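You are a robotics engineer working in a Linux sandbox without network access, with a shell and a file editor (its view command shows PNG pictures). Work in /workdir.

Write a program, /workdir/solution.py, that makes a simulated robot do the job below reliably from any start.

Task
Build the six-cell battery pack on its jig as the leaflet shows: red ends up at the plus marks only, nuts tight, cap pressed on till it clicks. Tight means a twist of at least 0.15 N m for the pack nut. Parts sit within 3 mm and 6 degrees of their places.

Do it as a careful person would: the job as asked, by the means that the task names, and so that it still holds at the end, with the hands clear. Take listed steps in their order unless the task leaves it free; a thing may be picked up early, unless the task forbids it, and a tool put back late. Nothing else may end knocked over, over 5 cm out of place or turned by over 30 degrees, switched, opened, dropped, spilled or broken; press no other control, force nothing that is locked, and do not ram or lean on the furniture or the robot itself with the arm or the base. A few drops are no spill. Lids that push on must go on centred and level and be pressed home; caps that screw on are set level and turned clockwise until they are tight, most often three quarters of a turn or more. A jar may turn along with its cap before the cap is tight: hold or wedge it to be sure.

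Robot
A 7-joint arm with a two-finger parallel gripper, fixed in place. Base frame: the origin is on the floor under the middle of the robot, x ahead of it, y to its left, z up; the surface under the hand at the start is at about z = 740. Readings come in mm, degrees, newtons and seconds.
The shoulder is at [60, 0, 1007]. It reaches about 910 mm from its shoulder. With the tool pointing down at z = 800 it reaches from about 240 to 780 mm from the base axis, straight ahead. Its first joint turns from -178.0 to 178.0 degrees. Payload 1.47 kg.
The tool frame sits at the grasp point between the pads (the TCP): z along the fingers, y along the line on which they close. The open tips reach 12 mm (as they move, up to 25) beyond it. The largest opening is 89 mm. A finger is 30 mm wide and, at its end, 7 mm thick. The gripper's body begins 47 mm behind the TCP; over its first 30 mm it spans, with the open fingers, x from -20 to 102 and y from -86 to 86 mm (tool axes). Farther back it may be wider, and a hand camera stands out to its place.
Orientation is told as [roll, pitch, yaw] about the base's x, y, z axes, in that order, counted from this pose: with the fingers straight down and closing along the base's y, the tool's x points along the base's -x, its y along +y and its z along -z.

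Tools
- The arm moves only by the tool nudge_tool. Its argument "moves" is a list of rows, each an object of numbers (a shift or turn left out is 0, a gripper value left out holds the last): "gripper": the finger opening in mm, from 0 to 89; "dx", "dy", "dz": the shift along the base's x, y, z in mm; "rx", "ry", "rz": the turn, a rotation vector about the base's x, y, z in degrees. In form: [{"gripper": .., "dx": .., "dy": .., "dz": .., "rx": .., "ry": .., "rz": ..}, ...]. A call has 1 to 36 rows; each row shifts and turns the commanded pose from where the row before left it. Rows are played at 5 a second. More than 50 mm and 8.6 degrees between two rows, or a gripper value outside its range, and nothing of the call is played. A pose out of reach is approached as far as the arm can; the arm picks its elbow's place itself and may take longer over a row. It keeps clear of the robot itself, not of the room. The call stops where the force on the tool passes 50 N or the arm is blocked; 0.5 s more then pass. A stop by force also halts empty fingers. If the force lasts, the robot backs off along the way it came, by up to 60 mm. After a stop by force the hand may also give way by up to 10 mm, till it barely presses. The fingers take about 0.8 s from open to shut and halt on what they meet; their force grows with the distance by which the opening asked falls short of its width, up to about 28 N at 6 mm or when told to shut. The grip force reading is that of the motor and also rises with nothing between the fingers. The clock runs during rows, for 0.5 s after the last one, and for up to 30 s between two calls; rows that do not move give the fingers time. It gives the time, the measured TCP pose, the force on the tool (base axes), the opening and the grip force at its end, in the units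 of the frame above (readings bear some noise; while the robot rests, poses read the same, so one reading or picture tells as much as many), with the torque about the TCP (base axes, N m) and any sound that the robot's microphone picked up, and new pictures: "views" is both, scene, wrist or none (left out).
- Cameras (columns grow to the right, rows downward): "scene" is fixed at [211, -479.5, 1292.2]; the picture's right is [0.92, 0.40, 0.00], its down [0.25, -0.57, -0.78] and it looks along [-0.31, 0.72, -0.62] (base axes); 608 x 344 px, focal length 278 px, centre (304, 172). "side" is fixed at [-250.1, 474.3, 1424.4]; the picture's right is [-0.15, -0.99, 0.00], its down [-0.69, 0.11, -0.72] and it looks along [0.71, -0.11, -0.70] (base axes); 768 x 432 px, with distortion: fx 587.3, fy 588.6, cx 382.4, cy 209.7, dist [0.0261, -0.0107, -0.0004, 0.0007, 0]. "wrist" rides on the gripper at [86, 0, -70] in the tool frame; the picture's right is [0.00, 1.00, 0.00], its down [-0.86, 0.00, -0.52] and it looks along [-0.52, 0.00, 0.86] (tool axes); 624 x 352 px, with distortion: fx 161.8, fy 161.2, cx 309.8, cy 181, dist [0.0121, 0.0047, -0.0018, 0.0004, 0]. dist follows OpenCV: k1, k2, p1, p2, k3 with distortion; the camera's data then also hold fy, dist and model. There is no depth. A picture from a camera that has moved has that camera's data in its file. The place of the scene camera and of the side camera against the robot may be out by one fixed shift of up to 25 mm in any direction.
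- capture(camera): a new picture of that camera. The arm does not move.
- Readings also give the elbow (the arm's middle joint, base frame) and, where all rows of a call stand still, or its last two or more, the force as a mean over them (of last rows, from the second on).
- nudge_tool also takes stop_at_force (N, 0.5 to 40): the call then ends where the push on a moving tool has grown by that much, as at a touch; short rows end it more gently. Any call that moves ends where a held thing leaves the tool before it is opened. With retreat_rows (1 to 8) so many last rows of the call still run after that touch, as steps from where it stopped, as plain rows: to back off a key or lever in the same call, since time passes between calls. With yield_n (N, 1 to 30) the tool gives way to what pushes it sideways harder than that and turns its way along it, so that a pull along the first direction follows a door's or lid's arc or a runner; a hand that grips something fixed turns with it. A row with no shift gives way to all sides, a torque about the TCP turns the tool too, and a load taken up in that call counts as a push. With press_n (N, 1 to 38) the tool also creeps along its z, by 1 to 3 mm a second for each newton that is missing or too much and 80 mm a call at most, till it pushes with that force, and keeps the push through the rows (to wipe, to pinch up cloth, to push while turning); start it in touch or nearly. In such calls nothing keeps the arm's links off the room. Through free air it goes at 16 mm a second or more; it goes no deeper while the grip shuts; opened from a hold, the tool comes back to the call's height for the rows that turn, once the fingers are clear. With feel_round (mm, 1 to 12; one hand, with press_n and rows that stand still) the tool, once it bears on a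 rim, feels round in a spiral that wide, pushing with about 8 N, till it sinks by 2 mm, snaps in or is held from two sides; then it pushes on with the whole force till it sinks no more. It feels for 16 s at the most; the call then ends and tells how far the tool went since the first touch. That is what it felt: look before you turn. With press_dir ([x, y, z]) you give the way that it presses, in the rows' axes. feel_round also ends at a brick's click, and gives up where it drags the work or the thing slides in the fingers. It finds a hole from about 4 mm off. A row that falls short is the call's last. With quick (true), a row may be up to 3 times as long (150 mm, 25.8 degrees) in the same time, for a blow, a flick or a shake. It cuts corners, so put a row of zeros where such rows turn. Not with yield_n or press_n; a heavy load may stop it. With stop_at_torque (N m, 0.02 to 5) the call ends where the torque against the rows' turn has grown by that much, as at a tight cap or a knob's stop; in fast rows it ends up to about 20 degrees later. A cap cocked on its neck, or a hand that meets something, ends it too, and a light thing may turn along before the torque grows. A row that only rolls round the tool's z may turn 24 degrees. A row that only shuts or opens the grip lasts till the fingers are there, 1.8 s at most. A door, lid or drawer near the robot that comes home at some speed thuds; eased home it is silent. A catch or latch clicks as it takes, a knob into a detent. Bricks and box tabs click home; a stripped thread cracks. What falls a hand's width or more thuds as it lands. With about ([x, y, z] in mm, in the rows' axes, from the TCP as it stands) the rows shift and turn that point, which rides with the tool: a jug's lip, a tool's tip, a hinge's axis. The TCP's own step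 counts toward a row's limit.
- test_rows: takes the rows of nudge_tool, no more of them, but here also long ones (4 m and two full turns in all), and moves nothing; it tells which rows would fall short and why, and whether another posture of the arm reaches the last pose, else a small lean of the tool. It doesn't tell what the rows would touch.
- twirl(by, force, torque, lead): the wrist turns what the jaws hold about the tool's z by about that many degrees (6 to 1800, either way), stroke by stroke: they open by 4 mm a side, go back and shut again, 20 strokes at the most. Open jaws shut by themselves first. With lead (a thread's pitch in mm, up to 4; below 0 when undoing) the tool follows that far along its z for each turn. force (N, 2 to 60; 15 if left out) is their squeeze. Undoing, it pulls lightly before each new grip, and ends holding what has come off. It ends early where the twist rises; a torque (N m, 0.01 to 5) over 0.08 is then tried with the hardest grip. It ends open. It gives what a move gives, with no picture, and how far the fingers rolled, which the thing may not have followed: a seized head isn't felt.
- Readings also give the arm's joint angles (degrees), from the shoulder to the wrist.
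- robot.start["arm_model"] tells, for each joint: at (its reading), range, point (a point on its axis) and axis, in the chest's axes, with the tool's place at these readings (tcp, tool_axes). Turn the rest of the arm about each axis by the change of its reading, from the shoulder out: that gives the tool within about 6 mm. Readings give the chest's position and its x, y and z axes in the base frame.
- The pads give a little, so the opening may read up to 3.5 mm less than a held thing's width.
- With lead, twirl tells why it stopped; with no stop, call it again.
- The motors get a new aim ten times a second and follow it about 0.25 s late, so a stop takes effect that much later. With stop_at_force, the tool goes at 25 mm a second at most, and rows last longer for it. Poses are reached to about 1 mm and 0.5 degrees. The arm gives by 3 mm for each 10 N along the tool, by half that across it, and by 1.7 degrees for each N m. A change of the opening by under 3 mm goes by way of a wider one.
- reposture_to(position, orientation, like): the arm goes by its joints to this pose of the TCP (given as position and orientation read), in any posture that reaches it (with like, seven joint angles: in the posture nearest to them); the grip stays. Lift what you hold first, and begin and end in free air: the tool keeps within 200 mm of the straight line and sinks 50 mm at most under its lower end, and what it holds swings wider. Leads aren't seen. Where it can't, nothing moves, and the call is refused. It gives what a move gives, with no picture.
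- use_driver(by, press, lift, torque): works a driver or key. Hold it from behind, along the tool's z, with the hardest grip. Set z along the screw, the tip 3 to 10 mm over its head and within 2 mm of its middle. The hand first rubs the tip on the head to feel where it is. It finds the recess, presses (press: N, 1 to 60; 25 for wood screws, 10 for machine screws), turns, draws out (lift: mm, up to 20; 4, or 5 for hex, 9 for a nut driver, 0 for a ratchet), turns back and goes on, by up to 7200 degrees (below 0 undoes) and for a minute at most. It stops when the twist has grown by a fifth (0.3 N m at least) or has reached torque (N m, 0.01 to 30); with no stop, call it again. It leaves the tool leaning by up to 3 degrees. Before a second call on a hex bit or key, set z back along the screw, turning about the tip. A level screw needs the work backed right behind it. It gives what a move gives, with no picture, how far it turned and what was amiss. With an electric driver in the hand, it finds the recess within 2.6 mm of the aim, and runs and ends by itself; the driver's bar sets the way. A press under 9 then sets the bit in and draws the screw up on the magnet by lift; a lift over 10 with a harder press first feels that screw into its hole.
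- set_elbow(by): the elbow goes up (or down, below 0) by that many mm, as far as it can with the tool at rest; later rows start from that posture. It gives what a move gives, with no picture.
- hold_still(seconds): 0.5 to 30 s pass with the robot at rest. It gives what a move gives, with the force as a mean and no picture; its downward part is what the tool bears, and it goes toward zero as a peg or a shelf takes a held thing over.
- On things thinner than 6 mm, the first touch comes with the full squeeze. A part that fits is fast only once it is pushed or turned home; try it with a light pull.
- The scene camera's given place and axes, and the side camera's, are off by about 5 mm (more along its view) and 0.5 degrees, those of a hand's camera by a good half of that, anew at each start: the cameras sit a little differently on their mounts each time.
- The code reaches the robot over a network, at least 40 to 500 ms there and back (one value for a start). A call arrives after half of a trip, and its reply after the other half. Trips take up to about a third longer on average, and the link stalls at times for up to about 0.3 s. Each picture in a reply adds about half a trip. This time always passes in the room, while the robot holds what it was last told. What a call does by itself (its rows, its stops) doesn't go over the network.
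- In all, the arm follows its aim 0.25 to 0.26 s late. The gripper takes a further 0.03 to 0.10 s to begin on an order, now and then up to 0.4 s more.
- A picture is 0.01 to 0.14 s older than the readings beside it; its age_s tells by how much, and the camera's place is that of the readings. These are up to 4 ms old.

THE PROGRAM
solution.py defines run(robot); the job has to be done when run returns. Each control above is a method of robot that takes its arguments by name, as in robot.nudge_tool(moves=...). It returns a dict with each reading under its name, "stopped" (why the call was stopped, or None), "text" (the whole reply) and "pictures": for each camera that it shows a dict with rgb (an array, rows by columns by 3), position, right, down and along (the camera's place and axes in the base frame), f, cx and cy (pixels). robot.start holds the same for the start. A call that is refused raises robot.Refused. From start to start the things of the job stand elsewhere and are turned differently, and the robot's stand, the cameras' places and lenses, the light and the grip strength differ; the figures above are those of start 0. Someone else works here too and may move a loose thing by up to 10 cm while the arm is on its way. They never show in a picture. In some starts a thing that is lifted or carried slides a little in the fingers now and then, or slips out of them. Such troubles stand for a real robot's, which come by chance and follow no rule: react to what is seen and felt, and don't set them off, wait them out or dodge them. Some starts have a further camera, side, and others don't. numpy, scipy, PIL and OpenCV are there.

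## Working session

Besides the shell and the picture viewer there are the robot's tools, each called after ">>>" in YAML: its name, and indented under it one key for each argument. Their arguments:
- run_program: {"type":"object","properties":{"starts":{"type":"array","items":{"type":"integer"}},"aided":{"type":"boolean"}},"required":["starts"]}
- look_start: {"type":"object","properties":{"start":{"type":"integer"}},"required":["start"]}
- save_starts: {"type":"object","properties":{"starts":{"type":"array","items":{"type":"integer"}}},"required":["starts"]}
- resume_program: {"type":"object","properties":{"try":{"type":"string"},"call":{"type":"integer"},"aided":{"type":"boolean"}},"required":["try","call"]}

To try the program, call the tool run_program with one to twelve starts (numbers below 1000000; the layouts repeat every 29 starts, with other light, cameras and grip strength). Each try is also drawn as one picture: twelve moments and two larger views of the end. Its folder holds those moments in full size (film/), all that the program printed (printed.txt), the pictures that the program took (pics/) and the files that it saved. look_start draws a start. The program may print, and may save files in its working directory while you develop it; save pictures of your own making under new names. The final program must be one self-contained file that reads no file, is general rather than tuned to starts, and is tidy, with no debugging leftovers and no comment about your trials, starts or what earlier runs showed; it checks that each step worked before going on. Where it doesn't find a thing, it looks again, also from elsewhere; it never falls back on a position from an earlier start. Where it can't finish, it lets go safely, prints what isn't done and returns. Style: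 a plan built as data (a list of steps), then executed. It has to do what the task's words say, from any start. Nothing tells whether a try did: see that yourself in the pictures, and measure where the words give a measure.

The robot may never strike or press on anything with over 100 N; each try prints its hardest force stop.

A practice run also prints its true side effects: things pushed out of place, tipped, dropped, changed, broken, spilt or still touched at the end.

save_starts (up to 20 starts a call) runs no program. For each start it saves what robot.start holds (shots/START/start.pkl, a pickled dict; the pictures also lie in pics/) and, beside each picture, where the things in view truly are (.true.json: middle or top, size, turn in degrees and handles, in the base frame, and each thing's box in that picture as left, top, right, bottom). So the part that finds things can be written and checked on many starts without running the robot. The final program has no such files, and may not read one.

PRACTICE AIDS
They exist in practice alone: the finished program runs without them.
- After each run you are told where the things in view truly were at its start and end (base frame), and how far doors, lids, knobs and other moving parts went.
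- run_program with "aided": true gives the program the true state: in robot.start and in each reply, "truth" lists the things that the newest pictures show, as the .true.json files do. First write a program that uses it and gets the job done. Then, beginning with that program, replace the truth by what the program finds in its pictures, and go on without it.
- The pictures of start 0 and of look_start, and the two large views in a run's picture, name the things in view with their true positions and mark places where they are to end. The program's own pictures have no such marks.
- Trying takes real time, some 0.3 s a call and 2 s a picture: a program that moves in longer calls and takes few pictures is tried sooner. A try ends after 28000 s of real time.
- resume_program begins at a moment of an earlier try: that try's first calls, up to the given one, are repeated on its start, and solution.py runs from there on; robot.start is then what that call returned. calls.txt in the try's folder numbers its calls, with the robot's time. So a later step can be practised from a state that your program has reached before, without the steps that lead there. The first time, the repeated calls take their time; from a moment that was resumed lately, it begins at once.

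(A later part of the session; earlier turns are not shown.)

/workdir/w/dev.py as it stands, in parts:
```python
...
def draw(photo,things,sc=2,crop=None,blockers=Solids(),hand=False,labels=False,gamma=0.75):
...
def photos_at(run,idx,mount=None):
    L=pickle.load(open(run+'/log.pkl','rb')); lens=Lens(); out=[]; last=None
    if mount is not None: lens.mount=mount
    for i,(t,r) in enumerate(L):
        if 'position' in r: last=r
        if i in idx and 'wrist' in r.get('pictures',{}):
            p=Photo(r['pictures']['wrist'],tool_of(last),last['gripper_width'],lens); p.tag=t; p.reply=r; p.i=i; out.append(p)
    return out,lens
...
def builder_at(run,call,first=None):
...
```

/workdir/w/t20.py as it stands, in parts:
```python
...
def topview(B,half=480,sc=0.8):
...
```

>>> run_program:
  starts: [124,125,126,127,128,129,130,131,132,133,134,135]
  aided: true

```text
start 124: the program ran to its end; ended at 333 s after 119 calls; force stops 0; side effects: none; picture: runs/036_start124/film.png
truly, at the start (base frame, mm): cell holder middle [498.0, 592.0, 783.0], turned 134.0 degrees; battery cell middle [132.0, 521.0, 780.0], turned -41.0 degrees; battery cell middle [171.0, 487.0, 780.0], turned -41.0 degrees; battery cell middle [163.0, 668.0, 775.0], turned -59.0 degrees; battery cell middle [205.0, 526.0, 780.0], turned -41.0 degrees; battery cell middle [368.0, 759.0, 775.0], turned -139.0 degrees; battery cell middle [239.0, 565.0, 780.0], turned -41.0 degrees; cell spacer middle [313.0, 381.0, 760.0], turned -44.0 degrees; contact board middle [241.0, 353.0, 760.0], turned 143.0 degrees; pack nut middle [403.0, 386.0, 746.0], turned -153.0 degrees; pack nut middle [555.0, 432.0, 746.0], turned 86.0 degrees; connector cap middle [485.0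, 195.0, 748.0], turned 173.0 degrees; pack parts board middle [292.0, 359.0, 747.0], turned -44.0 degrees; nut board middle [525.0, 324.0, 747.0], turned -45.0 degrees; cell stand middle [186.0, 543.0, 750.0], turned -41.0 degrees; red motor arm middle [564.0, 115.0, 770.0], turned -45.0 degrees
truly, at the end (base frame, mm): cell holder middle [498.0, 592.0, 783.0], turned 134.0 degrees; battery cell middle [132.0, 521.0, 780.0], turned -41.0 degrees; battery cell middle [171.0, 487.0, 780.0], turned -41.0 degrees; battery cell middle [163.0, 668.0, 775.0], turned -59.0 degrees; battery cell middle [205.0, 526.0, 780.0], turned -41.0 degrees; battery cell middle [368.0, 759.0, 775.0], turned -139.0 degrees; battery cell middle [239.0, 565.0, 780.0], turned -41.0 degrees; cell spacer middle [313.0, 381.0, 760.0], turned -44.0 degrees; contact board middle [241.0, 353.0, 760.0], turned 143.0 degrees; pack nut middle [403.0, 386.0, 746.0], turned -153.0 degrees; pack nut middle [555.0, 432.0, 746.0], turned 86.0 degrees; connector cap middle [485.0, 195.0, 748.0], turned 173.0 degrees; battery pack leaflet middle [691.0, 622.0, 873.0], turned -52.0 degrees; nut board middle [525.0, 324.0, 747.0], turned -45.0 degrees; cell stand middle [186.0, 543.0, 750.0], turned -41.0 degrees; pack parts board middle [292.0, 359.0, 747.0], turned -44.0 degrees
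Trying to put the holder in the jig: the holder can't be gripped where it lies.
Trying to put the holder in the jig: the holder can't be gripped where it lies.
Trying to put the holder in the jig: the holder can't be gripped where it lies.
Trying to put the holder in the jig: the holder can't be gripped where it lies.
Trying to put the holder in the jig: the holder can't be gripped where it lies.
Trying to put the holder in the jig: the holder can't be gripped where it lies.
Trying to put the holder in the jig: the holder can't be gripped where it lies.
Not done: put the holder in the jig; put in cell 1 with its red end up; put in cell 2 with its red end up; put in cell 3 with its red end up; put in cell 1 with its red end down; put in cell 2 with its red end down; put in cell 3 with its red end down; put on the spacer; put on the contact board; put on the first nut; run the first nut down; put on the second nut; tighten the second nut; tighten the first nut; make sure that the second nut is still tight; press on the cap.

start 125: the program ran to its end; ended at 597 s after 263 calls; force stops 0; side effects: none; picture: runs/036_start125/film.png
truly, at the start (base frame, mm): cell holder middle [544.0, -29.0, 783.0], turned 80.0 degrees; battery cell middle [369.0, 159.0, 780.0], turned -101.0 degrees; battery cell middle [359.0, 108.0, 780.0], turned -101.0 degrees; battery cell middle [438.0, 255.0, 775.0], turned 85.0 degrees; battery cell middle [410.0, 98.0, 780.0], turned -101.0 degrees; battery cell middle [659.0, 155.0, 775.0], turned 75.0 degrees; battery cell middle [461.0, 88.0, 780.0], turned -101.0 degrees; cell spacer middle [303.0, -78.0, 760.0], turned -86.0 degrees; contact board middle [238.0, 54.0, 759.0], turned 100.0 degrees;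 pack nut middle [423.0, -284.0, 746.0], turned 34.0 degrees; pack nut middle [429.0, -197.0, 746.0], turned 86.0 degrees; connector cap middle [279.0, -280.0, 748.0], turned 179.0 degrees; cell stand middle [415.0, 124.0, 750.0], turned -101.0 degrees; pack parts board middle [272.0, -80.0, 747.0], turned -86.0 degrees; battery pack leaflet middle [734.0, -97.0, 873.0], turned -85.0 degrees; nut board middle [400.0, -242.0, 747.0], turned -90.0 degrees
truly, at the end (base frame, mm): cell holder middle [425.0, -60.0, 791.0], turned -90.0 degrees; battery cell middle [425.0, -120.0, 787.0], turned 134.0 degrees; battery cell middle [425.0, 0.0, 787.0], turned 144.0 degrees; battery cell middle [425.0, -48.0, 787.0], turned -139.0 degrees; battery cell middle [425.0, -72.0, 787.0], turned -174.0 degrees; battery cell middle [425.0, -96.0, 787.0], turned -113.0 degrees; battery cell middle [424.0, -24.0, 787.0], turned 164.0 degrees; cell spacer middle [276.0, -79.0, 755.0], turned -86.0 degrees; contact board middle [255.0, 55.0, 759.0], turned 88.0 degrees; pack nut middle [423.0, -284.0, 746.0], turned 34.0 degrees; pack nut middle [429.0, -197.0, 746.0], turned 86.0 degrees; connector cap middle [279.0, -280.0, 748.0], turned 179.0 degrees; pack parts board middle [272.0, -80.0, 747.0], turned -86.0 degrees; nut board middle [400.0, -242.0, 747.0], turned -90.0 degrees; cell stand middle [415.0, 124.0, 750.0], turned -101.0 degrees; red motor arm middle [280.0, -418.0, 770.0], turned -90.0 degrees
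Trying to put on the spacer: a move ended early: stopped in row 1: the held thing left the tool; the commanded pose is now the measured one.
Trying to put on the spacer: the spacer can't be gripped where it lies.
Trying to put on the spacer: the spacer can't be gripped where it lies.
Trying to put on the spacer: the spacer can't be gripped where it lies.
Trying to put on the spacer: the spacer can't be gripped where it lies.
Trying to put on the spacer: the spacer can't be gripped where it lies.
Trying to put on the spacer: the spacer can't be gripped where it lies.
Not done: put on the spacer; put on the contact board; put on the first nut; run the first nut down; put on the second nut; tighten the second nut; tighten the first nut; make sure that the second nut is still tight; press on the cap.

start 126: the program ran to its end; ended at 1480 s after 532 calls; force stops 0; side effects: none; picture: runs/036_start126/film.png
truly, at the start (base frame, mm): cell holder middle [531.0, -146.0, 783.0], turned -93.0 degrees; battery cell middle [420.0, 48.0, 780.0], turned -95.0 degrees; battery cell middle [232.0, 30.0, 775.0], turned 13.0 degrees; battery cell middle [348.0, 147.0, 775.0], turned 176.0 degrees; battery cell middle [468.0, -8.0, 780.0], turned -95.0 degrees; battery cell middle [406.0, 102.0, 775.0], turned 94.0 degrees; battery cell middle [519.0, -12.0, 780.0], turned -95.0 degrees; cell spacer middle [303.0, -157.0, 760.0], turned -98.0 degrees; contact board middle [210.0, -101.0, 752.0], turned 82.0 degrees; pack nut middle [373.0, -232.0, 746.0], turned 44.0 degrees; pack nut middle [483.0, -272.0, 746.0], turned 81.0 degrees; connector cap middle [362.0, -292.0, 748.0], turned -115.0 degrees; battery pack leaflet middle [713.0, -281.0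, 873.0], turned -76.0 degrees; nut board middle [400.0, -342.0, 747.0], turned -90.0 degrees; pack parts board middle [273.0, -153.0, 747.0], turned -98.0 degrees; cell stand middle [470.0, 18.0, 750.0], turned -95.0 degrees
truly, at the end (base frame, mm): cell holder middle [425.0, -160.0, 791.0], turned -90.0 degrees; battery cell middle [425.0, -220.0, 787.0], turned -157.0 degrees; battery cell middle [425.0, -148.0, 787.0], turned -30.0 degrees; battery cell middle [425.0, -196.0, 787.0], turned 91.0 degrees; battery cell middle [425.0, -124.0, 787.0], turned 146.0 degrees; battery cell middle [425.0, -100.0, 787.0], turned -61.0 degrees; battery cell middle [425.0, -172.0, 787.0], turned -145.0 degrees; cell spacer middle [425.0, -160.0, 815.0], turned -90.0 degrees; contact board middle [425.0, -160.0, 830.0], turned -90.0 degrees; pack nut middle [425.0, -78.0, 831.0], turned -87.0 degrees; pack nut middle [425.0, -242.0, 831.0], turned -106.0 degrees; connector cap middle [425.0, -160.0, 835.0], turned -90.0 degrees; pack parts board middle [273.0, -153.0, 747.0], turned -98.0 degrees; cell stand middle [470.0, 18.0, 750.0], turned -95.0 degrees; nut board middle [400.0, -342.0, 747.0], turned -90.0 degrees; battery pack leaflet middle [713.0, -281.0, 873.0], turned -76.0 degrees
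Trying to press on the cap: a move ended early: stopped in row 7: the held thing left the tool; the commanded pose is now the measured one.
The pack is built.

start 127: the program ran to its end; ended at 1387 s after 451 calls; force stops 0; side effects: none; picture: runs/036_start127/film.png
truly, at the start (base frame, mm): cell holder middle [569.0, 3.0, 783.0], turned 85.0 degrees; battery cell middle [379.0, 159.0, 780.0], turned -71.0 degrees; battery cell middle [323.0, 117.0, 775.0], turned 139.0 degrees; battery cell middle [428.0, 175.0, 780.0], turned -71.0 degrees; battery cell middle [445.0, 126.0, 780.0], turned -71.0 degrees; battery cell middle [477.0, 192.0, 780.0], turned -71.0 degrees; battery cell middle [494.0, 143.0, 780.0], turned -71.0 degrees; cell spacer middle [298.0, -85.0, 760.0], turned -87.0 degrees; contact board middle [230.0, -22.0, 762.0], turned 91.0 degrees; pack nut middle [496.0, -59.0, 746.0], turned 112.0 degrees; pack nut middle [426.0, -86.0, 754.0], turned -48.0 degrees; connector cap middle [360.0, -168.0, 748.0], turned -100.0 degrees; nut board middle [400.0, -242.0, 747.0], turned -90.0 degrees; battery pack leaflet middle [744.0, -125.0, 873.0], turned -84.0 degrees; red propeller middle [485.0, -418.0, 750.0], turned -84.0 degrees; pack parts board middle [267.0, -86.0, 747.0], turned -87.0 degrees
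truly, at the end (base frame, mm): cell holder middle [425.0, -60.0, 791.0], turned -90.0 degrees; battery cell middle [425.0, -120.0, 787.0], turned 178.0 degrees; battery cell middle [425.0, 0.0, 787.0], turned -152.0 degrees; battery cell middle [425.0, -47.0, 787.0], turned -79.0 degrees; battery cell middle [425.0, -23.0, 787.0], turned -170.0 degrees; battery cell middle [425.0, -96.0, 787.0], turned -42.0 degrees; battery cell middle [425.0, -72.0, 787.0], turned 176.0 degrees; cell spacer middle [425.0, -60.0, 815.0], turned -90.0 degrees; contact board middle [426.0, -60.0, 830.0], turned -90.0 degrees; pack nut middle [425.0, 22.0, 831.0], turned 124.0 degrees; pack nut middle [425.0, -142.0, 831.0], turned 162.0 degrees; connector cap middle [426.0, -60.0, 835.0], turned 90.0 degrees; pack parts board middle [268.0, -87.0, 747.0], turned -87.0 degrees; nut board middle [400.0, -242.0, 747.0], turned -90.0 degrees; cell stand middle [436.0, 151.0, 750.0], turned -71.0 degrees; battery pack leaflet middle [744.0, -125.0, 873.0], turned -84.0 degrees
Trying to put on the contact board: the board is no longer where it was.
The pack is built.

start 128: the program ran to its end; ended at 1135 s after 415 calls; force stops 0; side effects: none; picture: runs/036_start128/film.png
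truly, at the start (base frame, mm): 
truly, at the end (base frame, mm): cell holder middle [378.0, 435.0, 791.0], turned -45.0 degrees; battery cell middle [421.0, 393.0, 787.0], turned 81.0 degrees; battery cell middle [404.0, 410.0, 787.0], turned 28.0 degrees; battery cell middle [336.0, 478.0, 787.0], turned 9.0 degrees; battery cell middle [387.0, 427.0, 787.0], turned -36.0 degrees; battery cell middle [370.0, 444.0, 787.0], turned 48.0 degrees; battery cell middle [353.0, 461.0, 787.0], turned 70.0 degrees; cell spacer middle [378.0, 435.0, 815.0], turned -45.0 degrees; contact board middle [378.0, 436.0, 830.0], turned -45.0 degrees; pack nut middle [320.0, 493.0, 831.0], turned -75.0 degrees; pack nut middle [436.0, 377.0, 831.0], turned 43.0 degrees; connector cap middle [378.0, 436.0, 835.0], turned 135.0 degrees; pack parts board middle [300.0, 346.0, 747.0], turned -47.0 degrees; nut board middle [489.0, 288.0, 747.0], turned -45.0 degrees; cell stand middle [217.0, 530.0, 750.0], turned -44.0 degrees; battery pack leaflet middle [561.0, 683.0, 873.0], turned -43.0 degrees
Trying to press on the cap: the cap is no longer where it was.
The pack is built.

start 129: the program ran to its end; ended at 1099 s after 395 calls; force stops 0; side effects: none; picture: runs/036_start129/film.png
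truly, at the start (base frame, mm): 
truly, at the end (base frame, mm): cell holder middle [425.0, -160.0, 791.0], turned -90.0 degrees; battery cell middle [426.0, -220.0, 787.0], turned 167.0 degrees; battery cell middle [425.0, -148.0, 787.0], turned 66.0 degrees; battery cell middle [426.0, -196.0, 787.0], turned 170.0 degrees; battery cell middle [426.0, -172.0, 787.0], turned -175.0 degrees; battery cell middle [425.0, -100.0, 787.0], turned -123.0 degrees; battery cell middle [425.0, -124.0, 787.0], turned -178.0 degrees; cell spacer middle [425.0, -159.0, 815.0], turned -90.0 degrees; contact board middle [426.0, -159.0, 830.0], turned -90.0 degrees; pack nut middle [425.0, -242.0, 831.0], turned 41.0 degrees; pack nut middle [425.0, -78.0, 831.0], turned 124.0 degrees; connector cap middle [426.0, -159.0, 835.0], turned 90.0 degrees; pack parts board middle [291.0, -145.0, 747.0], turned -89.0 degrees; nut board middle [400.0, -342.0, 747.0], turned -90.0 degrees; battery pack leaflet middle [703.0, -33.0, 873.0], turned -80.0 degrees; cell stand middle [361.0, 72.0, 750.0], turned -82.0 degrees
The pack is built.

start 130: the program ran to its end; ended at 1208 s after 411 calls; force stops 0; side effects: none; picture: runs/036_start130/film.png
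truly, at the start (base frame, mm): cell holder middle [428.0, 518.0, 783.0], turned -41.0 degrees; battery cell middle [170.0, 534.0, 780.0], turned -43.0 degrees; battery cell middle [127.0, 473.0, 775.0], turned -87.0 degrees; battery cell middle [71.0, 520.0, 775.0], turned -116.0 degrees; battery cell middle [244.0, 536.0, 780.0], turned -43.0 degrees; battery cell middle [279.0, 720.0, 775.0], turned -28.0 degrees; battery cell middle [279.0, 574.0, 780.0], turned -43.0 degrees; cell spacer middle [309.0, 360.0, 760.0], turned -48.0 degrees; contact board middle [263.0, 319.0, 763.0], turned -48.0 degrees; pack nut middle [341.0, 404.0, 752.0], turned 59.0 degrees; pack nut middle [546.0, 449.0, 746.0], turned -36.0 degrees; connector cap middle [427.0, 288.0, 748.0], turned -105.0 degrees; pack parts board middle [286.0, 339.0, 747.0], turned -48.0 degrees; nut board middle [489.0, 288.0, 747.0], turned -45.0 degrees; cell stand middle [225.0, 554.0, 750.0], turned -43.0 degrees; red motor arm middle [529.0, 79.0, 770.0], turned -45.0 degrees
truly, at the end (base frame, mm): cell holder middle [378.0, 435.0, 791.0], turned -45.0 degrees; battery cell middle [421.0, 393.0, 787.0], turned -41.0 degrees; battery cell middle [336.0, 478.0, 787.0], turned -35.0 degrees; battery cell middle [403.0, 410.0, 787.0], turned -105.0 degrees; battery cell middle [352.0, 461.0, 787.0], turned 8.0 degrees; battery cell middle [369.0, 444.0, 787.0], turned 8.0 degrees; battery cell middle [387.0, 427.0, 787.0], turned 27.0 degrees; cell spacer middle [378.0, 436.0, 815.0], turned 135.0 degrees; contact board middle [378.0, 435.0, 830.0], turned -45.0 degrees; pack nut middle [436.0, 377.0, 831.0], turned 161.0 degrees; pack nut middle [320.0, 493.0, 831.0], turned 15.0 degrees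; connector cap middle [378.0, 435.0, 835.0], turned -46.0 degrees; pack parts board middle [286.0, 339.0, 747.0], turned -48.0 degrees; nut board middle [489.0, 288.0, 747.0], turned -45.0 degrees; cell stand middle [224.0, 553.0, 750.0], turned -44.0 degrees; battery pack leaflet middle [634.0, 596.0, 873.0], turned -38.0 degrees
Trying to put on the second nut: the nut has shifted too far in the fingers.
Freeing the hand: there is no place for the nut.
Freeing the hand: there is no place for the nut.
The pack is built.

start 131: the program ran to its end; ended at 1216 s after 384 calls; force stops 0; side effects: none; picture: runs/036_start131/film.png
truly, at the start (base frame, mm): cell holder middle [480.0, 433.0, 783.0], turned 136.0 degrees; battery cell middle [218.0, 433.0, 780.0], turned -50.0 degrees; battery cell middle [195.0, 338.0, 775.0], turned -48.0 degrees; battery cell middle [161.0, 477.0, 775.0], turned 80.0 degrees; battery cell middle [292.0, 427.0, 780.0], turned -50.0 degrees; battery cell middle [333.0, 548.0, 775.0], turned -17.0 degrees; battery cell middle [331.0, 461.0, 780.0], turned -50.0 degrees; cell spacer middle [375.0, 291.0, 760.0], turned -45.0 degrees; contact board middle [332.0, 247.0, 763.0], turned -45.0 degrees; pack nut middle [494.0, 258.0, 748.0], turned -54.0 degrees; pack nut middle [549.0, 292.0, 748.0], turned -81.0 degrees; connector cap middle [444.0, 144.0, 748.0], turned -82.0 degrees; red motor arm middle [599.0, 9.0, 770.0], turned -45.0 degrees; yellow motor arm middle [645.0, 55.0, 770.0], turned -45.0 degrees; nut board middle [560.0, 218.0, 747.0], turned -45.0 degrees; pack parts board middle [354.0, 269.0, 747.0], turned -45.0 degrees
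truly, at the end (base frame, mm): cell holder middle [449.0, 365.0, 791.0], turned -45.0 degrees; battery cell middle [492.0, 322.0, 787.0], turned -172.0 degrees; battery cell middle [440.0, 373.0, 787.0], turned -125.0 degrees; battery cell middle [475.0, 339.0, 787.0], turned -10.0 degrees; battery cell middle [458.0, 356.0, 787.0], turned -151.0 degrees; battery cell middle [406.0, 407.0, 787.0], turned 58.0 degrees; battery cell middle [424.0, 390.0, 787.0], turned 5.0 degrees; cell spacer middle [449.0, 365.0, 815.0], turned -45.0 degrees; contact board middle [450.0, 365.0, 830.0], turned -45.0 degrees; pack nut middle [507.0, 307.0, 831.0], turned -70.0 degrees; pack nut middle [391.0, 423.0, 831.0], turned -7.0 degrees; connector cap middle [450.0, 365.0, 835.0], turned 135.0 degrees; pack parts board middle [354.0, 269.0, 747.0], turned -45.0 degrees; nut board middle [560.0, 218.0, 747.0], turned -45.0 degrees; cell stand middle [275.0, 447.0, 750.0], turned -50.0 degrees; battery pack leaflet middle [631.0, 568.0, 873.0], turned -52.0 degrees
The pack is built.

start 132: the program ran to its end; ended at 1626 s after 652 calls; force stops 0; side effects: none; picture: runs/036_start132/film.png
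truly, at the start (base frame, mm): cell holder middle [582.0, -68.0, 783.0], turned 69.0 degrees; battery cell middle [386.0, 141.0, 780.0], turned -109.0 degrees; battery cell middle [369.0, 92.0, 780.0], turned -109.0 degrees; battery cell middle [435.0, 124.0, 780.0], turned -109.0 degrees; battery cell middle [418.0, 75.0, 780.0], turned -109.0 degrees; battery cell middle [605.0, 99.0, 775.0], turned 22.0 degrees; battery cell middle [467.0, 58.0, 780.0], turned -109.0 degrees; cell spacer middle [361.0, -133.0, 760.0], turned -94.0 degrees; contact board middle [306.0, -177.0, 761.0], turned -97.0 degrees; pack nut middle [503.0, -348.0, 746.0], turned 154.0 degrees; pack nut middle [615.0, -277.0, 746.0], turned -25.0 degrees; connector cap middle [331.0, -341.0, 748.0], turned -113.0 degrees; yellow plug middle [454.0, 310.0, 747.0], turned -90.0 degrees; black plug middle [435.0, 260.0, 747.0], turned -90.0 degrees; red plug middle [465.0, 360.0, 747.0], turned -90.0 degrees; white plug middle [475.0, 410.0, 746.0], turned -90.0 degrees
truly, at the end (base frame, mm): cell holder middle [475.0, -109.0, 791.0], turned -90.0 degrees; battery cell middle [475.0, -169.0, 787.0], turned 126.0 degrees; battery cell middle [475.0, -49.0, 787.0], turned -171.0 degrees; battery cell middle [475.0, -97.0, 787.0], turned 172.0 degrees; battery cell middle [475.0, -121.0, 787.0], turned -174.0 degrees; battery cell middle [475.0, -145.0, 787.0], turned -47.0 degrees; battery cell middle [475.0, -73.0, 787.0], turned 157.0 degrees; cell spacer middle [475.0, -109.0, 815.0], turned -90.0 degrees; contact board middle [475.0, -109.0, 830.0], turned -90.0 degrees; pack nut middle [475.0, -191.0, 831.0], turned 108.0 degrees; pack nut middle [475.0, -27.0, 831.0], turned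 168.0 degrees; connector cap middle [475.0, -109.0, 835.0], turned -90.0 degrees; pack parts board middle [330.0, -131.0, 747.0], turned -94.0 degrees; nut board middle [450.0, -292.0, 747.0], turned -90.0 degrees; cell stand middle [427.0, 99.0, 750.0], turned -109.0 degrees; battery pack leaflet middle [776.0, -130.0, 873.0], turned -99.0 degrees
Trying to put the holder in the jig: a move ended early: stopped in row 19: the held thing left the tool; the commanded pose is now the measured one.
Trying to put the holder in the jig: a move ended early: stopped in row 3: the held thing left the tool; the commanded pose is now the measured one.
Trying to put on the contact board: a move ended early: stopped in row 2: the held thing left the tool; the commanded pose is now the measured one.
Trying to put on the second nut: the nut doesn't sit in its place.
The pack is built.

start 133: the program ran to its end; ended at 1098 s after 413 calls; force stops 0; side effects: none; picture: runs/036_start133/film.png
truly, at the start (base frame, mm): cell holder middle [562.0, 479.0, 783.0], turned -40.0 degrees; battery cell middle [313.0, 462.0, 780.0], turned -45.0 degrees; battery cell middle [295.0, 331.0, 775.0], turned -52.0 degrees; battery cell middle [415.0, 604.0, 775.0], turned 38.0 degrees; battery cell middle [386.0, 462.0, 780.0], turned -45.0 degrees; battery cell middle [468.0, 556.0, 775.0], turned 135.0 degrees; battery cell middle [423.0, 499.0, 780.0], turned -45.0 degrees; cell spacer middle [456.0, 290.0, 760.0], turned -44.0 degrees; contact board middle [456.0, 207.0, 762.0], turned 132.0 degrees; pack nut middle [656.0, 326.0, 746.0], turned -133.0 degrees; pack nut middle [774.0, 399.0, 746.0], turned 120.0 degrees; connector cap middle [574.0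, 101.0, 748.0], turned -139.0 degrees; cell stand middle [368.0, 481.0, 750.0], turned -45.0 degrees; black plug middle [230.0, 598.0, 747.0], turned -45.0 degrees; yellow plug middle [208.0, 647.0, 747.0], turned -45.0 degrees; pack parts board middle [435.0, 267.0, 747.0], turned -44.0 degrees
truly, at the end (base frame, mm): cell holder middle [520.0, 364.0, 791.0], turned -45.0 degrees; battery cell middle [562.0, 322.0, 787.0], turned -98.0 degrees; battery cell middle [511.0, 373.0, 787.0], turned -128.0 degrees; battery cell middle [545.0, 339.0, 787.0], turned 52.0 degrees; battery cell middle [494.0, 390.0, 787.0], turned -120.0 degrees; battery cell middle [477.0, 407.0, 787.0], turned 43.0 degrees; battery cell middle [528.0, 356.0, 787.0], turned -146.0 degrees; cell spacer middle [520.0, 364.0, 815.0], turned -45.0 degrees; contact board middle [520.0, 365.0, 830.0], turned -45.0 degrees; pack nut middle [462.0, 422.0, 831.0], turned -77.0 degrees; pack nut middle [577.0, 306.0, 831.0], turned -32.0 degrees; connector cap middle [520.0, 365.0, 835.0], turned 135.0 degrees; pack parts board middle [435.0, 267.0, 747.0], turned -44.0 degrees; cell stand middle [368.0, 481.0, 750.0], turned -45.0 degrees; nut board middle [631.0, 218.0, 747.0], turned -45.0 degrees; battery pack leaflet middle [631.0, 663.0, 873.0], turned -43.0 degrees
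The pack is built.

start 134: the program ran to its end; ended at 1272 s after 503 calls; force stops 0; side effects: none; picture: runs/036_start134/film.png
truly, at the start (base frame, mm): cell holder middle [507.0, 549.0, 783.0], turned 124.0 degrees; battery cell middle [251.0, 606.0, 780.0], turned -61.0 degrees; battery cell middle [197.0, 565.0, 775.0], turned -14.0 degrees; battery cell middle [170.0, 470.0, 775.0], turned 94.0 degrees; battery cell middle [321.0, 585.0, 780.0], turned -61.0 degrees; battery cell middle [104.0, 642.0, 775.0], turned 152.0 degrees; battery cell middle [367.0, 610.0, 780.0], turned -61.0 degrees; cell spacer middle [330.0, 375.0, 760.0], turned -48.0 degrees; contact board middle [284.0, 333.0, 763.0], turned -48.0 degrees; pack nut middle [441.0, 381.0, 748.0], turned 4.0 degrees; pack nut middle [645.0, 416.0, 746.0], turned -78.0 degrees; connector cap middle [484.0, 279.0, 754.0], turned 87.0 degrees; nut board middle [537.0, 341.0, 747.0], turned -36.0 degrees; red motor arm middle [564.0, 115.0, 770.0], turned -45.0 degrees; yellow motor arm middle [610.0, 161.0, 770.0], turned -45.0 degrees; pack parts board middle [307.0, 354.0, 747.0], turned -48.0 degrees
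truly, at the end (base frame, mm): cell holder middle [414.0, 470.0, 791.0], turned -45.0 degrees; battery cell middle [457.0, 428.0, 787.0], turned 7.0 degrees; battery cell middle [371.0, 513.0, 787.0], turned 42.0 degrees; battery cell middle [406.0, 479.0, 787.0], turned 128.0 degrees; battery cell middle [389.0, 496.0, 787.0], turned -33.0 degrees; battery cell middle [439.0, 445.0, 787.0], turned 175.0 degrees; battery cell middle [423.0, 462.0, 787.0], turned 10.0 degrees; cell spacer middle [414.0, 470.0, 815.0], turned -45.0 degrees; contact board middle [414.0, 470.0, 830.0], turned -45.0 degrees; pack nut middle [472.0, 412.0, 831.0], turned -117.0 degrees; pack nut middle [356.0, 528.0, 831.0], turned -63.0 degrees; connector cap middle [414.0, 470.0, 835.0], turned 134.0 degrees; pack parts board middle [307.0, 354.0, 747.0], turned -48.0 degrees; cell stand middle [309.0, 608.0, 750.0], turned -61.0 degrees; nut board middle [537.0, 341.0, 747.0], turned -36.0 degrees; battery pack leaflet middle [686.0, 627.0, 873.0], turned -43.0 degrees
Trying to put the holder in the jig: a move ended early: stopped in row 20: the held thing left the tool; the commanded pose is now the measured one.
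Trying to put on the spacer: the spacer didn't come up with the hand.
The pack is built.

start 135: the program ran to its end; ended at 1133 s after 414 calls; force stops 0; side effects: none; picture: runs/036_start135/film.png
truly, at the start (base frame, mm): cell holder middle [538.0, -56.0, 783.0], turned -78.0 degrees; battery cell middle [372.0, 150.0, 780.0], turned -90.0 degrees; battery cell middle [375.0, 41.0, 775.0], turned -34.0 degrees; battery cell middle [321.0, 160.0, 775.0], turned -28.0 degrees; battery cell middle [423.0, 98.0, 780.0], turned -90.0 degrees; battery cell middle [476.0, 150.0, 780.0], turned -90.0 degrees; battery cell middle [475.0, 98.0, 780.0], turned -90.0 degrees; cell spacer middle [301.0, -78.0, 760.0], turned -91.0 degrees; contact board middle [201.0, -39.0, 751.0], turned 89.0 degrees; pack nut middle [379.0, -148.0, 748.0], turned 124.0 degrees; pack nut middle [466.0, -121.0, 751.0], turned -75.0 degrees; connector cap middle [226.0, -270.0, 748.0], turned 81.0 degrees; battery pack leaflet middle [696.0, 50.0, 873.0], turned -93.0 degrees; cell stand middle [423.0, 124.0, 750.0], turned -90.0 degrees; pack parts board middle [270.0, -78.0, 747.0], turned -91.0 degrees; nut board middle [400.0, -242.0, 747.0], turned -90.0 degrees
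truly, at the end (base frame, mm): cell holder middle [425.0, -60.0, 791.0], turned -90.0 degrees; battery cell middle [425.0, -120.0, 787.0], turned 146.0 degrees; battery cell middle [425.0, 0.0, 787.0], turned -126.0 degrees; battery cell middle [425.0, -96.0, 787.0], turned -106.0 degrees; battery cell middle [425.0, -24.0, 787.0], turned 138.0 degrees; battery cell middle [425.0, -48.0, 787.0], turned 166.0 degrees; battery cell middle [425.0, -72.0, 787.0], turned -141.0 degrees; cell spacer middle [425.0, -60.0, 815.0], turned -90.0 degrees; contact board middle [425.0, -60.0, 830.0], turned -90.0 degrees; pack nut middle [425.0, 22.0, 831.0], turned -66.0 degrees; pack nut middle [425.0, -142.0, 831.0], turned 75.0 degrees; connector cap middle [425.0, -60.0, 835.0], turned 90.0 degrees; pack parts board middle [270.0, -78.0, 747.0], turned -91.0 degrees; cell stand middle [423.0, 124.0, 750.0], turned -90.0 degrees; nut board middle [400.0, -242.0, 747.0], turned -90.0 degrees; battery pack leaflet middle [696.0, 50.0, 873.0], turned -93.0 degrees
The pack is built.
```

```bash
cd /workdir/w; head -12 ../runs/036_start124/notes.txt | cut -c1-170; awk '/=== put on the spacer/,0' ../runs/036_start125/notes.txt | head -22 | cut -c1-170; cat > t36.py <<'EOF'
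from t20 import *
ims=[]
for run,call in (('036_start124',119),('036_start125',263)):
    B=builder_at('../runs/'+run,call); im,px=topview(B,sc=0.75); ims.append(im)
P,_=photos_at('../runs/036_start124',range(30,60)); Q,_=photos_at('../runs/036_start125',range(250,264))
low=np.hstack([cv2.resize(draw(p,[],1),(720,406)) for p in (P[0],Q[-1])])
cv2.imwrite('o.png',np.vstack([np.hstack(ims),low]))
EOF
python3 t36.py
```

```text
#0 t0 === find the jig and the parts
#31 t39 === put the holder in the jig
#36 t79 examine cell at [240.0, 566.0, 782.0]: 0.72/1.02 [240.0, 566.0, 781.0] d[1.3 0.8 1.4] dyaw 0 tilt 180/180
#41 t88 examine cell at [206.0, 526.0, 781.0]: 0.75/1.01 [207.0, 526.0, 781.0] d[1.9 0.1 1.5] dyaw 0 tilt 180/180
#46 t98 examine cell at [133.0, 521.0, 781.0]: 0.73/0.95 [133.0, 521.0, 782.0] d[1.  0.3 1.6] dyaw 0 tilt 180/180
#53 t113 examine cap at [486.0, 195.0, 749.0]: 0.76/0.70 [485.0, 195.0, 748.0] d[0.4 0.2 0.1] dyaw -180 tilt 0/0
#60 t128 examine holder at [499.0, 593.0, 784.0]: 0.62/0.63 [499.0, 592.0, 785.0] d[0.7 0.4 1.6] dyaw -0 tilt 0/0
#60 t128 marks [nan, nan, nan, nan, nan, nan] [-0.13, -0.14, -0.15, -0.13, -0.12, -0.15]
#63 t136 marks [nan, -0.03, 0.51, -0.04, 0.51, nan] [-0.13, -0.14, -0.15, -0.13, -0.12, -0.15]
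#63 t136 move none
#63 t136 move none
#63 t136 move none
#204 t424 === put on the spacer
#209 t432 examine spacer at [302.0, -78.0, 761.0]: 0.92/0.90 [302.0, -78.0, 761.0] d[-1.  -0.1  0.6] dyaw -180 tilt 0/0
#209 t432 move cost 6.8 grasp 1.5 open 48 tilt 0>0 blockers [] goal [424.0, -60.0, 810.0]
#211 t440 standoff 0.95/198
#214 t445 gripped w 29.8 F [0.1, -0.5, -0.4]
#217 t449 !! Trying to put on the spacer: a move ended early: stopped in row 1: the held thing left the tool; the commanded pose is now the measured one.
#222 t459 examine spacer at [302.0, -79.0, 760.0]: 0.87/0.97 [275.0, -79.0, 755.0] d[-1.4 -0.   0.2] dyaw 179 tilt 16/16
#226 t468 examine spacer at [275.0, -79.0, 755.0]: 0.92/0.95 [275.0, -79.0, 756.0] d[-1.3 -0.1  0.6] dyaw 180 tilt 16/16
#231 t479 examine board at [237.0, 54.0, 759.0]: 0.83/1.36 [254.0, 55.0, 759.0] d[-1.4  0.3  0.3] dyaw -0 tilt 27/26
#236 t489 examine spacer at [275.0, -79.0, 756.0]: 0.91/0.95 [275.0, -79.0, 756.0] d[-1.5  0.   0.6] dyaw 180 tilt 16/16
#236 t489 move none
#236 t489 move none
#236 t489 move none
#236 t489 move none
#236 t489 move none
#236 t489 move none
#236 t489 !! Trying to put on the spacer: the spacer can't be gripped where it lies.
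#241 t510 examine spacer at [275.0, -79.0, 756.0]: 0.92/0.95 [275.0, -79.0, 756.0] d[-1.2 -0.1  0.6] dyaw 180 tilt 16/16
#241 t510 move none
#241 t510 move none
#241 t510 move none
#241 t510 move none
```

View /workdir/w/o.png

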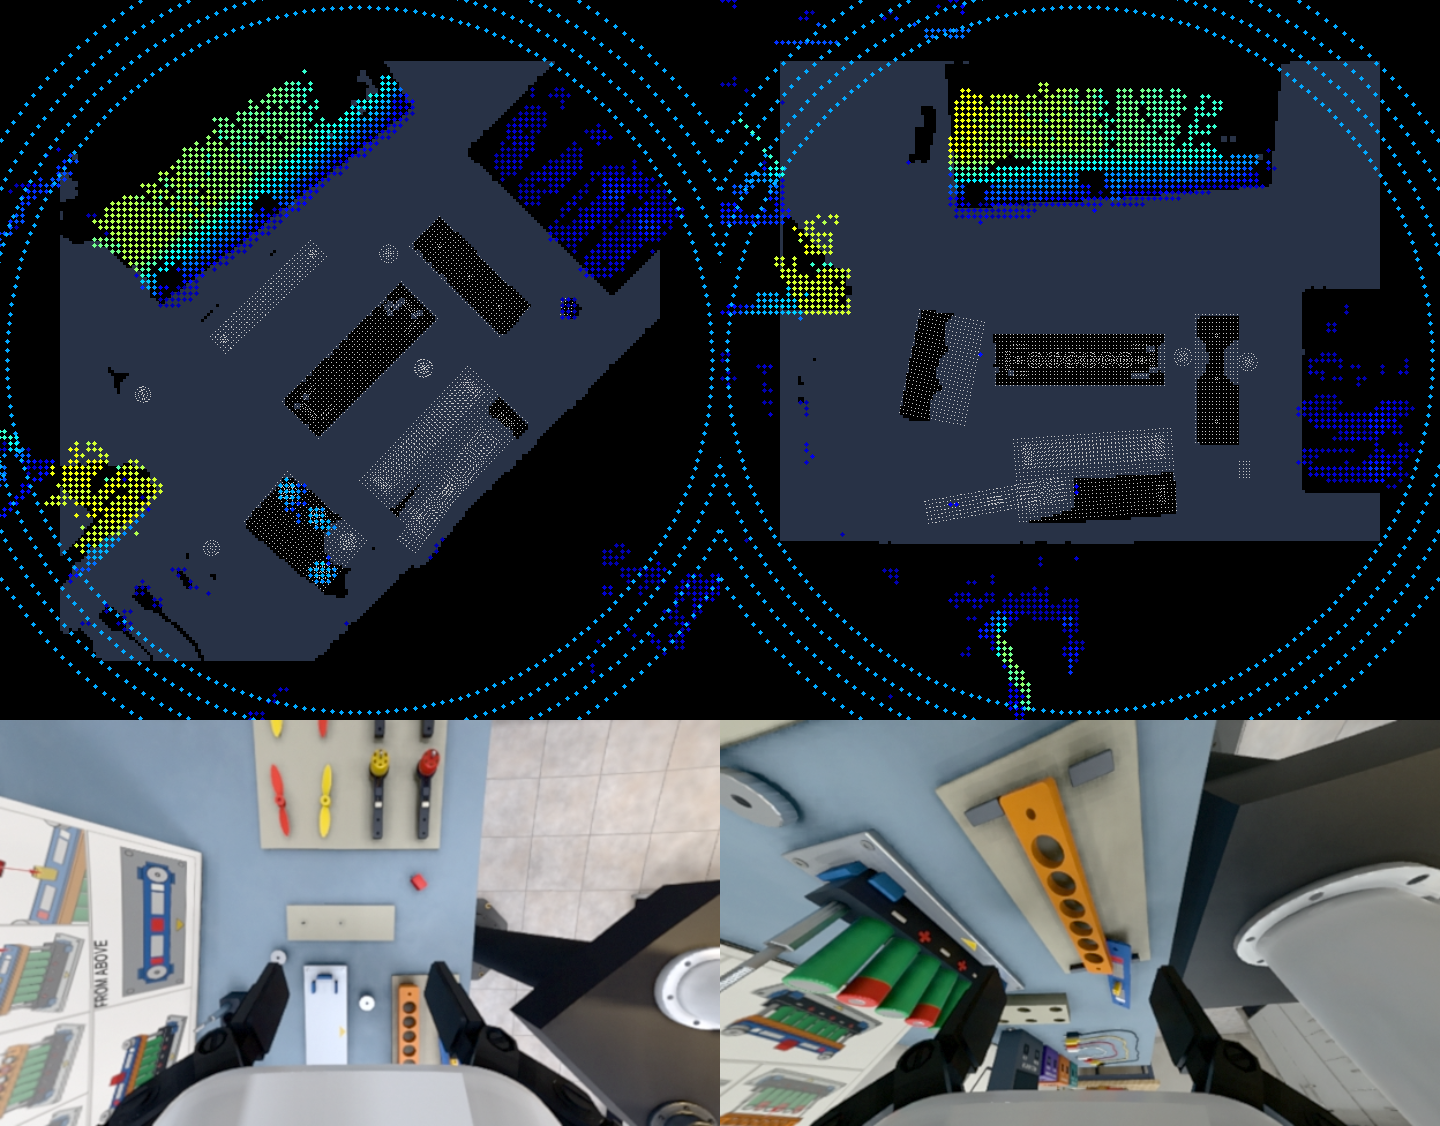

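```bash
cd /workdir; wc -l src/*.py; cat src/f_mover.py
```

```text
   176 src/a_geom.py
   399 src/b_shapes.py
   286 src/c_photo.py
   243 src/c_search.py
   212 src/d_arm.py
   104 src/e_bench.py
   195 src/f_mover.py
   211 src/g_scout.py
   227 src/h_handler.py
   280 src/i_builder.py
  2333 total


# ---------------------------------------------------------------- moving among the things

Grasp = namedtuple("Grasp", "cost hold point width opening")
Move = namedtuple("Move", "cost grasp start goal blockers")
PITCHES = (0, 12, -12, 25, -25, 40, -40)
SITES_TRIED, PATIENCE = 16, 6000
STANDOFF = 40.0
HEADROOM = 105.0
RELEASE = 10.0


@functools.cache
def grasps_of(shape, with_rough):
    """Families of ways to grip a shape, one for each attitude of the hand; a hold is the tool's pose in the part's frame."""
    families = []
    for (point, across, width, bites, cost, rough), side, face, pitch in grid(shape.grips, (1, -1), range(0, 360, 90), PITCHES):
        if with_rough or not rough:
            y, z = side * across, spin(across, face + pitch) @ np.roll(across, 1)
            axes = np.c_[np.cross(y, z), y, z]
            family = [Grasp(cost + abs(pitch) / 30 + bites[bite] + 9 / spare + abs(aside) / 3,
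                            pose(point + axes @ (aside, 0, bite - tip_reach(width)), axes), point, width, width + spare)
                      for bite, spare, aside in grid(bites, (18, 9), (0, 5, -5, 9, -9))]
            families.append(sorted(family, key=lambda grasp: grasp.cost))
    return families


def lean_cost(tools):
    """A cost for the hand's lean in each of the poses."""
    lean = np.degrees(np.arccos(np.clip(-tools[:, 2, 2], -1, 1)))
    return np.where((lean < 80) & (np.abs(tools[:, 2, 1]) < 0.85), (lean / 20) ** 1.5, np.inf)


def way_out(T):
    """The most upward direction in which the fingers slide off what is between them."""
    return unit(Z - T[:3, 1] * T[2, 1])


class Mover:
    """Chooses grips and routes that keep the hand, and what it holds, off everything else."""

    def __init__(self, robot):
        self.arm, self.bench = Arm(robot), Bench()
        self.kinematics = self.arm.kinematics
        self.held = self.hold = None
        self.mishaps = []

    def body(self, opening):
        hand = hand_solids(opening)
        return hand + self.held.shape.solids.at(inverse(self.hold)) if self.held else hand

    def rise(self, T, height, step):
        """Poses from T up to that height, as straight as the arm's reach allows."""
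        climb = max(height - T[2, 3], 0)
        return [T] + self.kinematics.within_reach(shifted(T, h * Z) for h in np.linspace(0, climb, int(climb / step) + 2)[1:])

    def stand_clear(self):
        self.arm.lose_aim()
        self.arm.follow(self.rise(self.arm.aim, 1000, 30))

    def reset_posture(self):
        arm = self.arm
        self.stand_clear()
        bearing = self.kinematics.bearing(arm.aim[:3, 3])
        arm.reposture(pose(self.kinematics.shoulder * (1, 1, 0) + spin(Z, bearing) @ (400, 0, 1020), hand_axes(bearing, 10)))

    def travel(self, target, opening=None):
        """Up as far as needed, across, and down to the target."""
        if self.arm.contorted:
            self.reset_posture()
        between, within_reach, start = self.arm.between, self.kinematics.within_reach, self.arm.aim
        obstacles = self.bench.obstacles(self.held)
        body = self.body(max(opening or 0, self.arm.opening))
        lowest = max(start[2, 3], target[2, 3])
        if gap(start, target)[0] > 60:
            lowest = max(lowest, *(T[2, 3] + TABLE + HEADROOM - body.bounds(T)[0][2] for T in (start, target)))
        for height in np.arange(lowest, max(lowest + 1, 1120), 15):
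            up, over = within_reach(shifted(T, (height - T[2, 3]) * Z) for T in (start, target))
            if obstacles.gaps(body, [up] + within_reach(between(up, over, 25))).min() > 14:
                break
        else:
            raise Trouble("there is no clear way")
        step = 30 if self.held else 45
        if gap(start, up)[0] > 2:
            self.arm.go(self.rise(start, height, step)[1:] + [up])
        self.arm.raise_elbow()
        self.arm.go(within_reach(between(up, over, step)) + self.rise(target, height, 25)[::-1] + [target], opening)

    def crowding(self, obstacles, T, grasp, opening, movable):
        """The cost of bringing the hand to T and closing it from that opening, and the movable things in its way."""
        shut = T @ pose((0, 0, tip_reach(grasp.width) - tip_reach(opening)))
        gaps = np.inf
        for poses in ([shut], [shifted(T, d * way_out(T)) for d in (18, STANDOFF)]):
            gaps = np.minimum(gaps, obstacles.gaps(hand_solids(opening), poses, 12.0))
            blockers = [thing for thing, distance in zip(obstacles.things, gaps) if distance < 2 and thing in movable]
            fixed = np.array([thing not in blockers for thing in obstacles.things] + [True, False])
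            if gaps[fixed].min() < 0.5:
                return np.inf, []
        mishaps = sum(np.less(gap(T, other), (20, 35)).all() for other in self.mishaps)
        return (((12 - gaps[fixed]) / 5) ** 2).sum() + 50 * len(blockers) + 15 * mishaps, blockers

    def efforts(self, obstacles, family, sites):
        """For each grasp of the family and each (cost, pose) of the part, the cost with the arm's effort added."""
        tools = np.array([T for _, T in sites])[None] @ np.array([grasp.hold for grasp in family])[:, None]
        lowest = (tools[..., 2, :3] @ hand_solids(family[0].width).corners().T).min(2) + tools[..., 2, 3]
        costs = np.where(lowest > TABLE + 1, lean_cost(tools[0]) + [cost for cost, _ in sites], np.inf)
        possible = np.isfinite(costs).any(0)
        if possible.any():
            balls = CORE[:, :3] @ tools[0, :, :3, :3].transpose(0, 2, 1) + tools[0, :, None, :3, 3]
            room = (obstacles.tree.query(balls, distance_upper_bound=80)[0] - CORE[:, 3]).min(1)
            costs += np.where(room > 0, np.maximum(25 - room, 0) / 8, np.inf)
            possible &= room > 0
        if possible.any():
            costs[:, possible] += self.kinematics.strain(tools[0, possible], obstacles)
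        return costs

    def roomiest(self, obstacles, grasp, opening, sites, costs, movable, bound):
        """The site at which the grasp costs least, if less than the bound: its cost, its pose and what is in the way."""
        best = (np.inf, None, [])
        for i in np.argsort(costs)[:SITES_TRIED]:
            if costs[i] >= min(best[0], bound):
                break
            cost, blockers = self.crowding(obstacles, sites[i][1] @ grasp.hold, grasp, opening, movable)
            if costs[i] + cost < best[0]:
                best = (costs[i] + cost, sites[i][1], blockers)
        return best

    def in_the_way(self, thing, T, heights, margin, movable):
        """The movable things that the thing would meet at these heights over the pose T."""
        gaps = Obstacles(movable, np.zeros((0, 3))).gaps(thing.shape.solids, [shifted(T, h * Z) for h in heights])
        return [other for other, distance in zip(movable, gaps) if distance < margin]

    def choose(self, thing, goals, movable, rough=False):
        """The best grip that takes the thing to one of the goals, given as (cost, pose), or None.

        In a rough grip, the closing fingers may turn a small thing square to themselves.
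        """
        if not goals:
            return None
        starts = [(0, thing.T @ twin) for twin in thing.shape.twins[:None if thing.shape.round else 1]]
        if rough and thing.shape.small and not thing.shape.round:
            starts += [(3 + abs(yaw) / 5, turned(thing.shape, thing.T, spin(Z, yaw))) for yaw in (15, -15, 30, -30)]
        here, there = self.bench.obstacles(), self.bench.obstacles(thing)
        ends, families = [np.array([T for _, T in sites]) for sites in (starts, goals)], grasps_of(thing.shape, rough)
        least = [family[0].cost + sum(lean_cost(poses @ family[0].hold).min() for poses in ends) for family in families]
        best = Move(np.inf, None, None, None, [])
        for i in np.argsort(least):
            if least[i] + min(cost for cost, _ in goals) >= best.cost or here.tests + there.tests > PATIENCE:
                break
            for grasp, picks, places in zip(families[i], self.efforts(here, families[i], starts), self.efforts(there, families[i], goals)):
                if grasp.cost + picks.min() + places.min() < best.cost:
                    spare = best.cost - grasp.cost
                    pick, start, near = self.roomiest(here, grasp, grasp.opening, starts, picks, movable, spare - places.min())
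                    if pick < spare:
                        place, goal, far = self.roomiest(there, grasp, grasp.width + RELEASE, goals, places, movable, spare - pick)
                        if pick + place < spare:
                            best = Move(grasp.cost + pick + place, grasp, start, goal, far + near)
        if best.grasp is None:
            return None
        return best._replace(blockers=self.in_the_way(thing, best.goal, (0, 15, 30, 45), 4.0, movable)
                             + self.in_the_way(thing, thing.T, (6, 15, 30), -2.0, movable) + best.blockers)

    def free_places(self, thing, up, keep_off=(), wanted=None):
        """Poses on bare bench, as (cost, pose), in which the thing rests with that axis of its own up.

        If another axis is to be turned up next, there should be room for a leaning hand, most of all on that side.
        """
        shape, bench = thing.shape, self.bench
        stance = pose(R=swing(up, Z))
        stance = shifted(stance, (*-apply(stance, shape.middle)[:2], -apply(stance, shape.skin)[:, 2].min()))
        outline = apply(stance, shape.skin[::max(1, len(shape.skin) // 60)])
        spots = np.array(grid(*(np.arange(-360, 361, 20) + c for c in bench.jig.T[:2, 3]), [TABLE]))
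        outward = (spots - self.kinematics.shoulder) * (1, 1, 0)
        astray = np.maximum(np.abs(np.linalg.norm(outward, axis=1) - 480) - 100, 0)
        costs = np.linalg.norm(spots - thing.middle, axis=1) / 150 + np.where(astray < 130, astray / 50, np.inf)
        costs[bench.room(spots) < 14] = np.inf
        others = solids_of(bench.others(thing))
        costs += np.maximum(70 - solids_of([bench.jig, *keep_off]).clearance(spots), 0) / 8
        costs += np.maximum(50 - np.minimum(bench.room(spots), others.clearance(spots)), 0) / 10
        if wanted is not None:
            costs += np.maximum(150 - bench.obstacles(thing).tree.query(spots + 130 * Z)[0], 0) / 12
            if angle(thing.T[:3, :3] @ up, Z) < 20:
                costs += 10 * (np.linalg.norm(spots - thing.middle, axis=1) < 40)
        places = []
        while len(places) < 480 and np.isfinite(costs.min()):
            i, before = np.argmin(costs), len(places)
            for yaw in heading(bench.jig.T[:3, 0]) + np.arange(0, 360, 30):
                footprint, T = apply(level(spots[i], yaw), outline), level(spots[i], yaw) @ stance
                if bench.room(footprint).min() > 10 and others.clearance(footprint).min() > 18:
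                    side = np.zeros(3) if wanted is None else T[:3, :3] @ wanted * (1, 1, 0)
                    tight = np.maximum(50 - others.clearance(spots[i] + 20 * Z + np.outer((50, 100), side)), 0).sum() / 20
                    places.append((costs[i] + 4 * max(side @ unit(outward[i]) + 0.5, 0) + tight, T))
            costs[np.linalg.norm(spots - spots[i], axis=1) < (42 if len(places) > before else 1)] = np.inf
        return places
```

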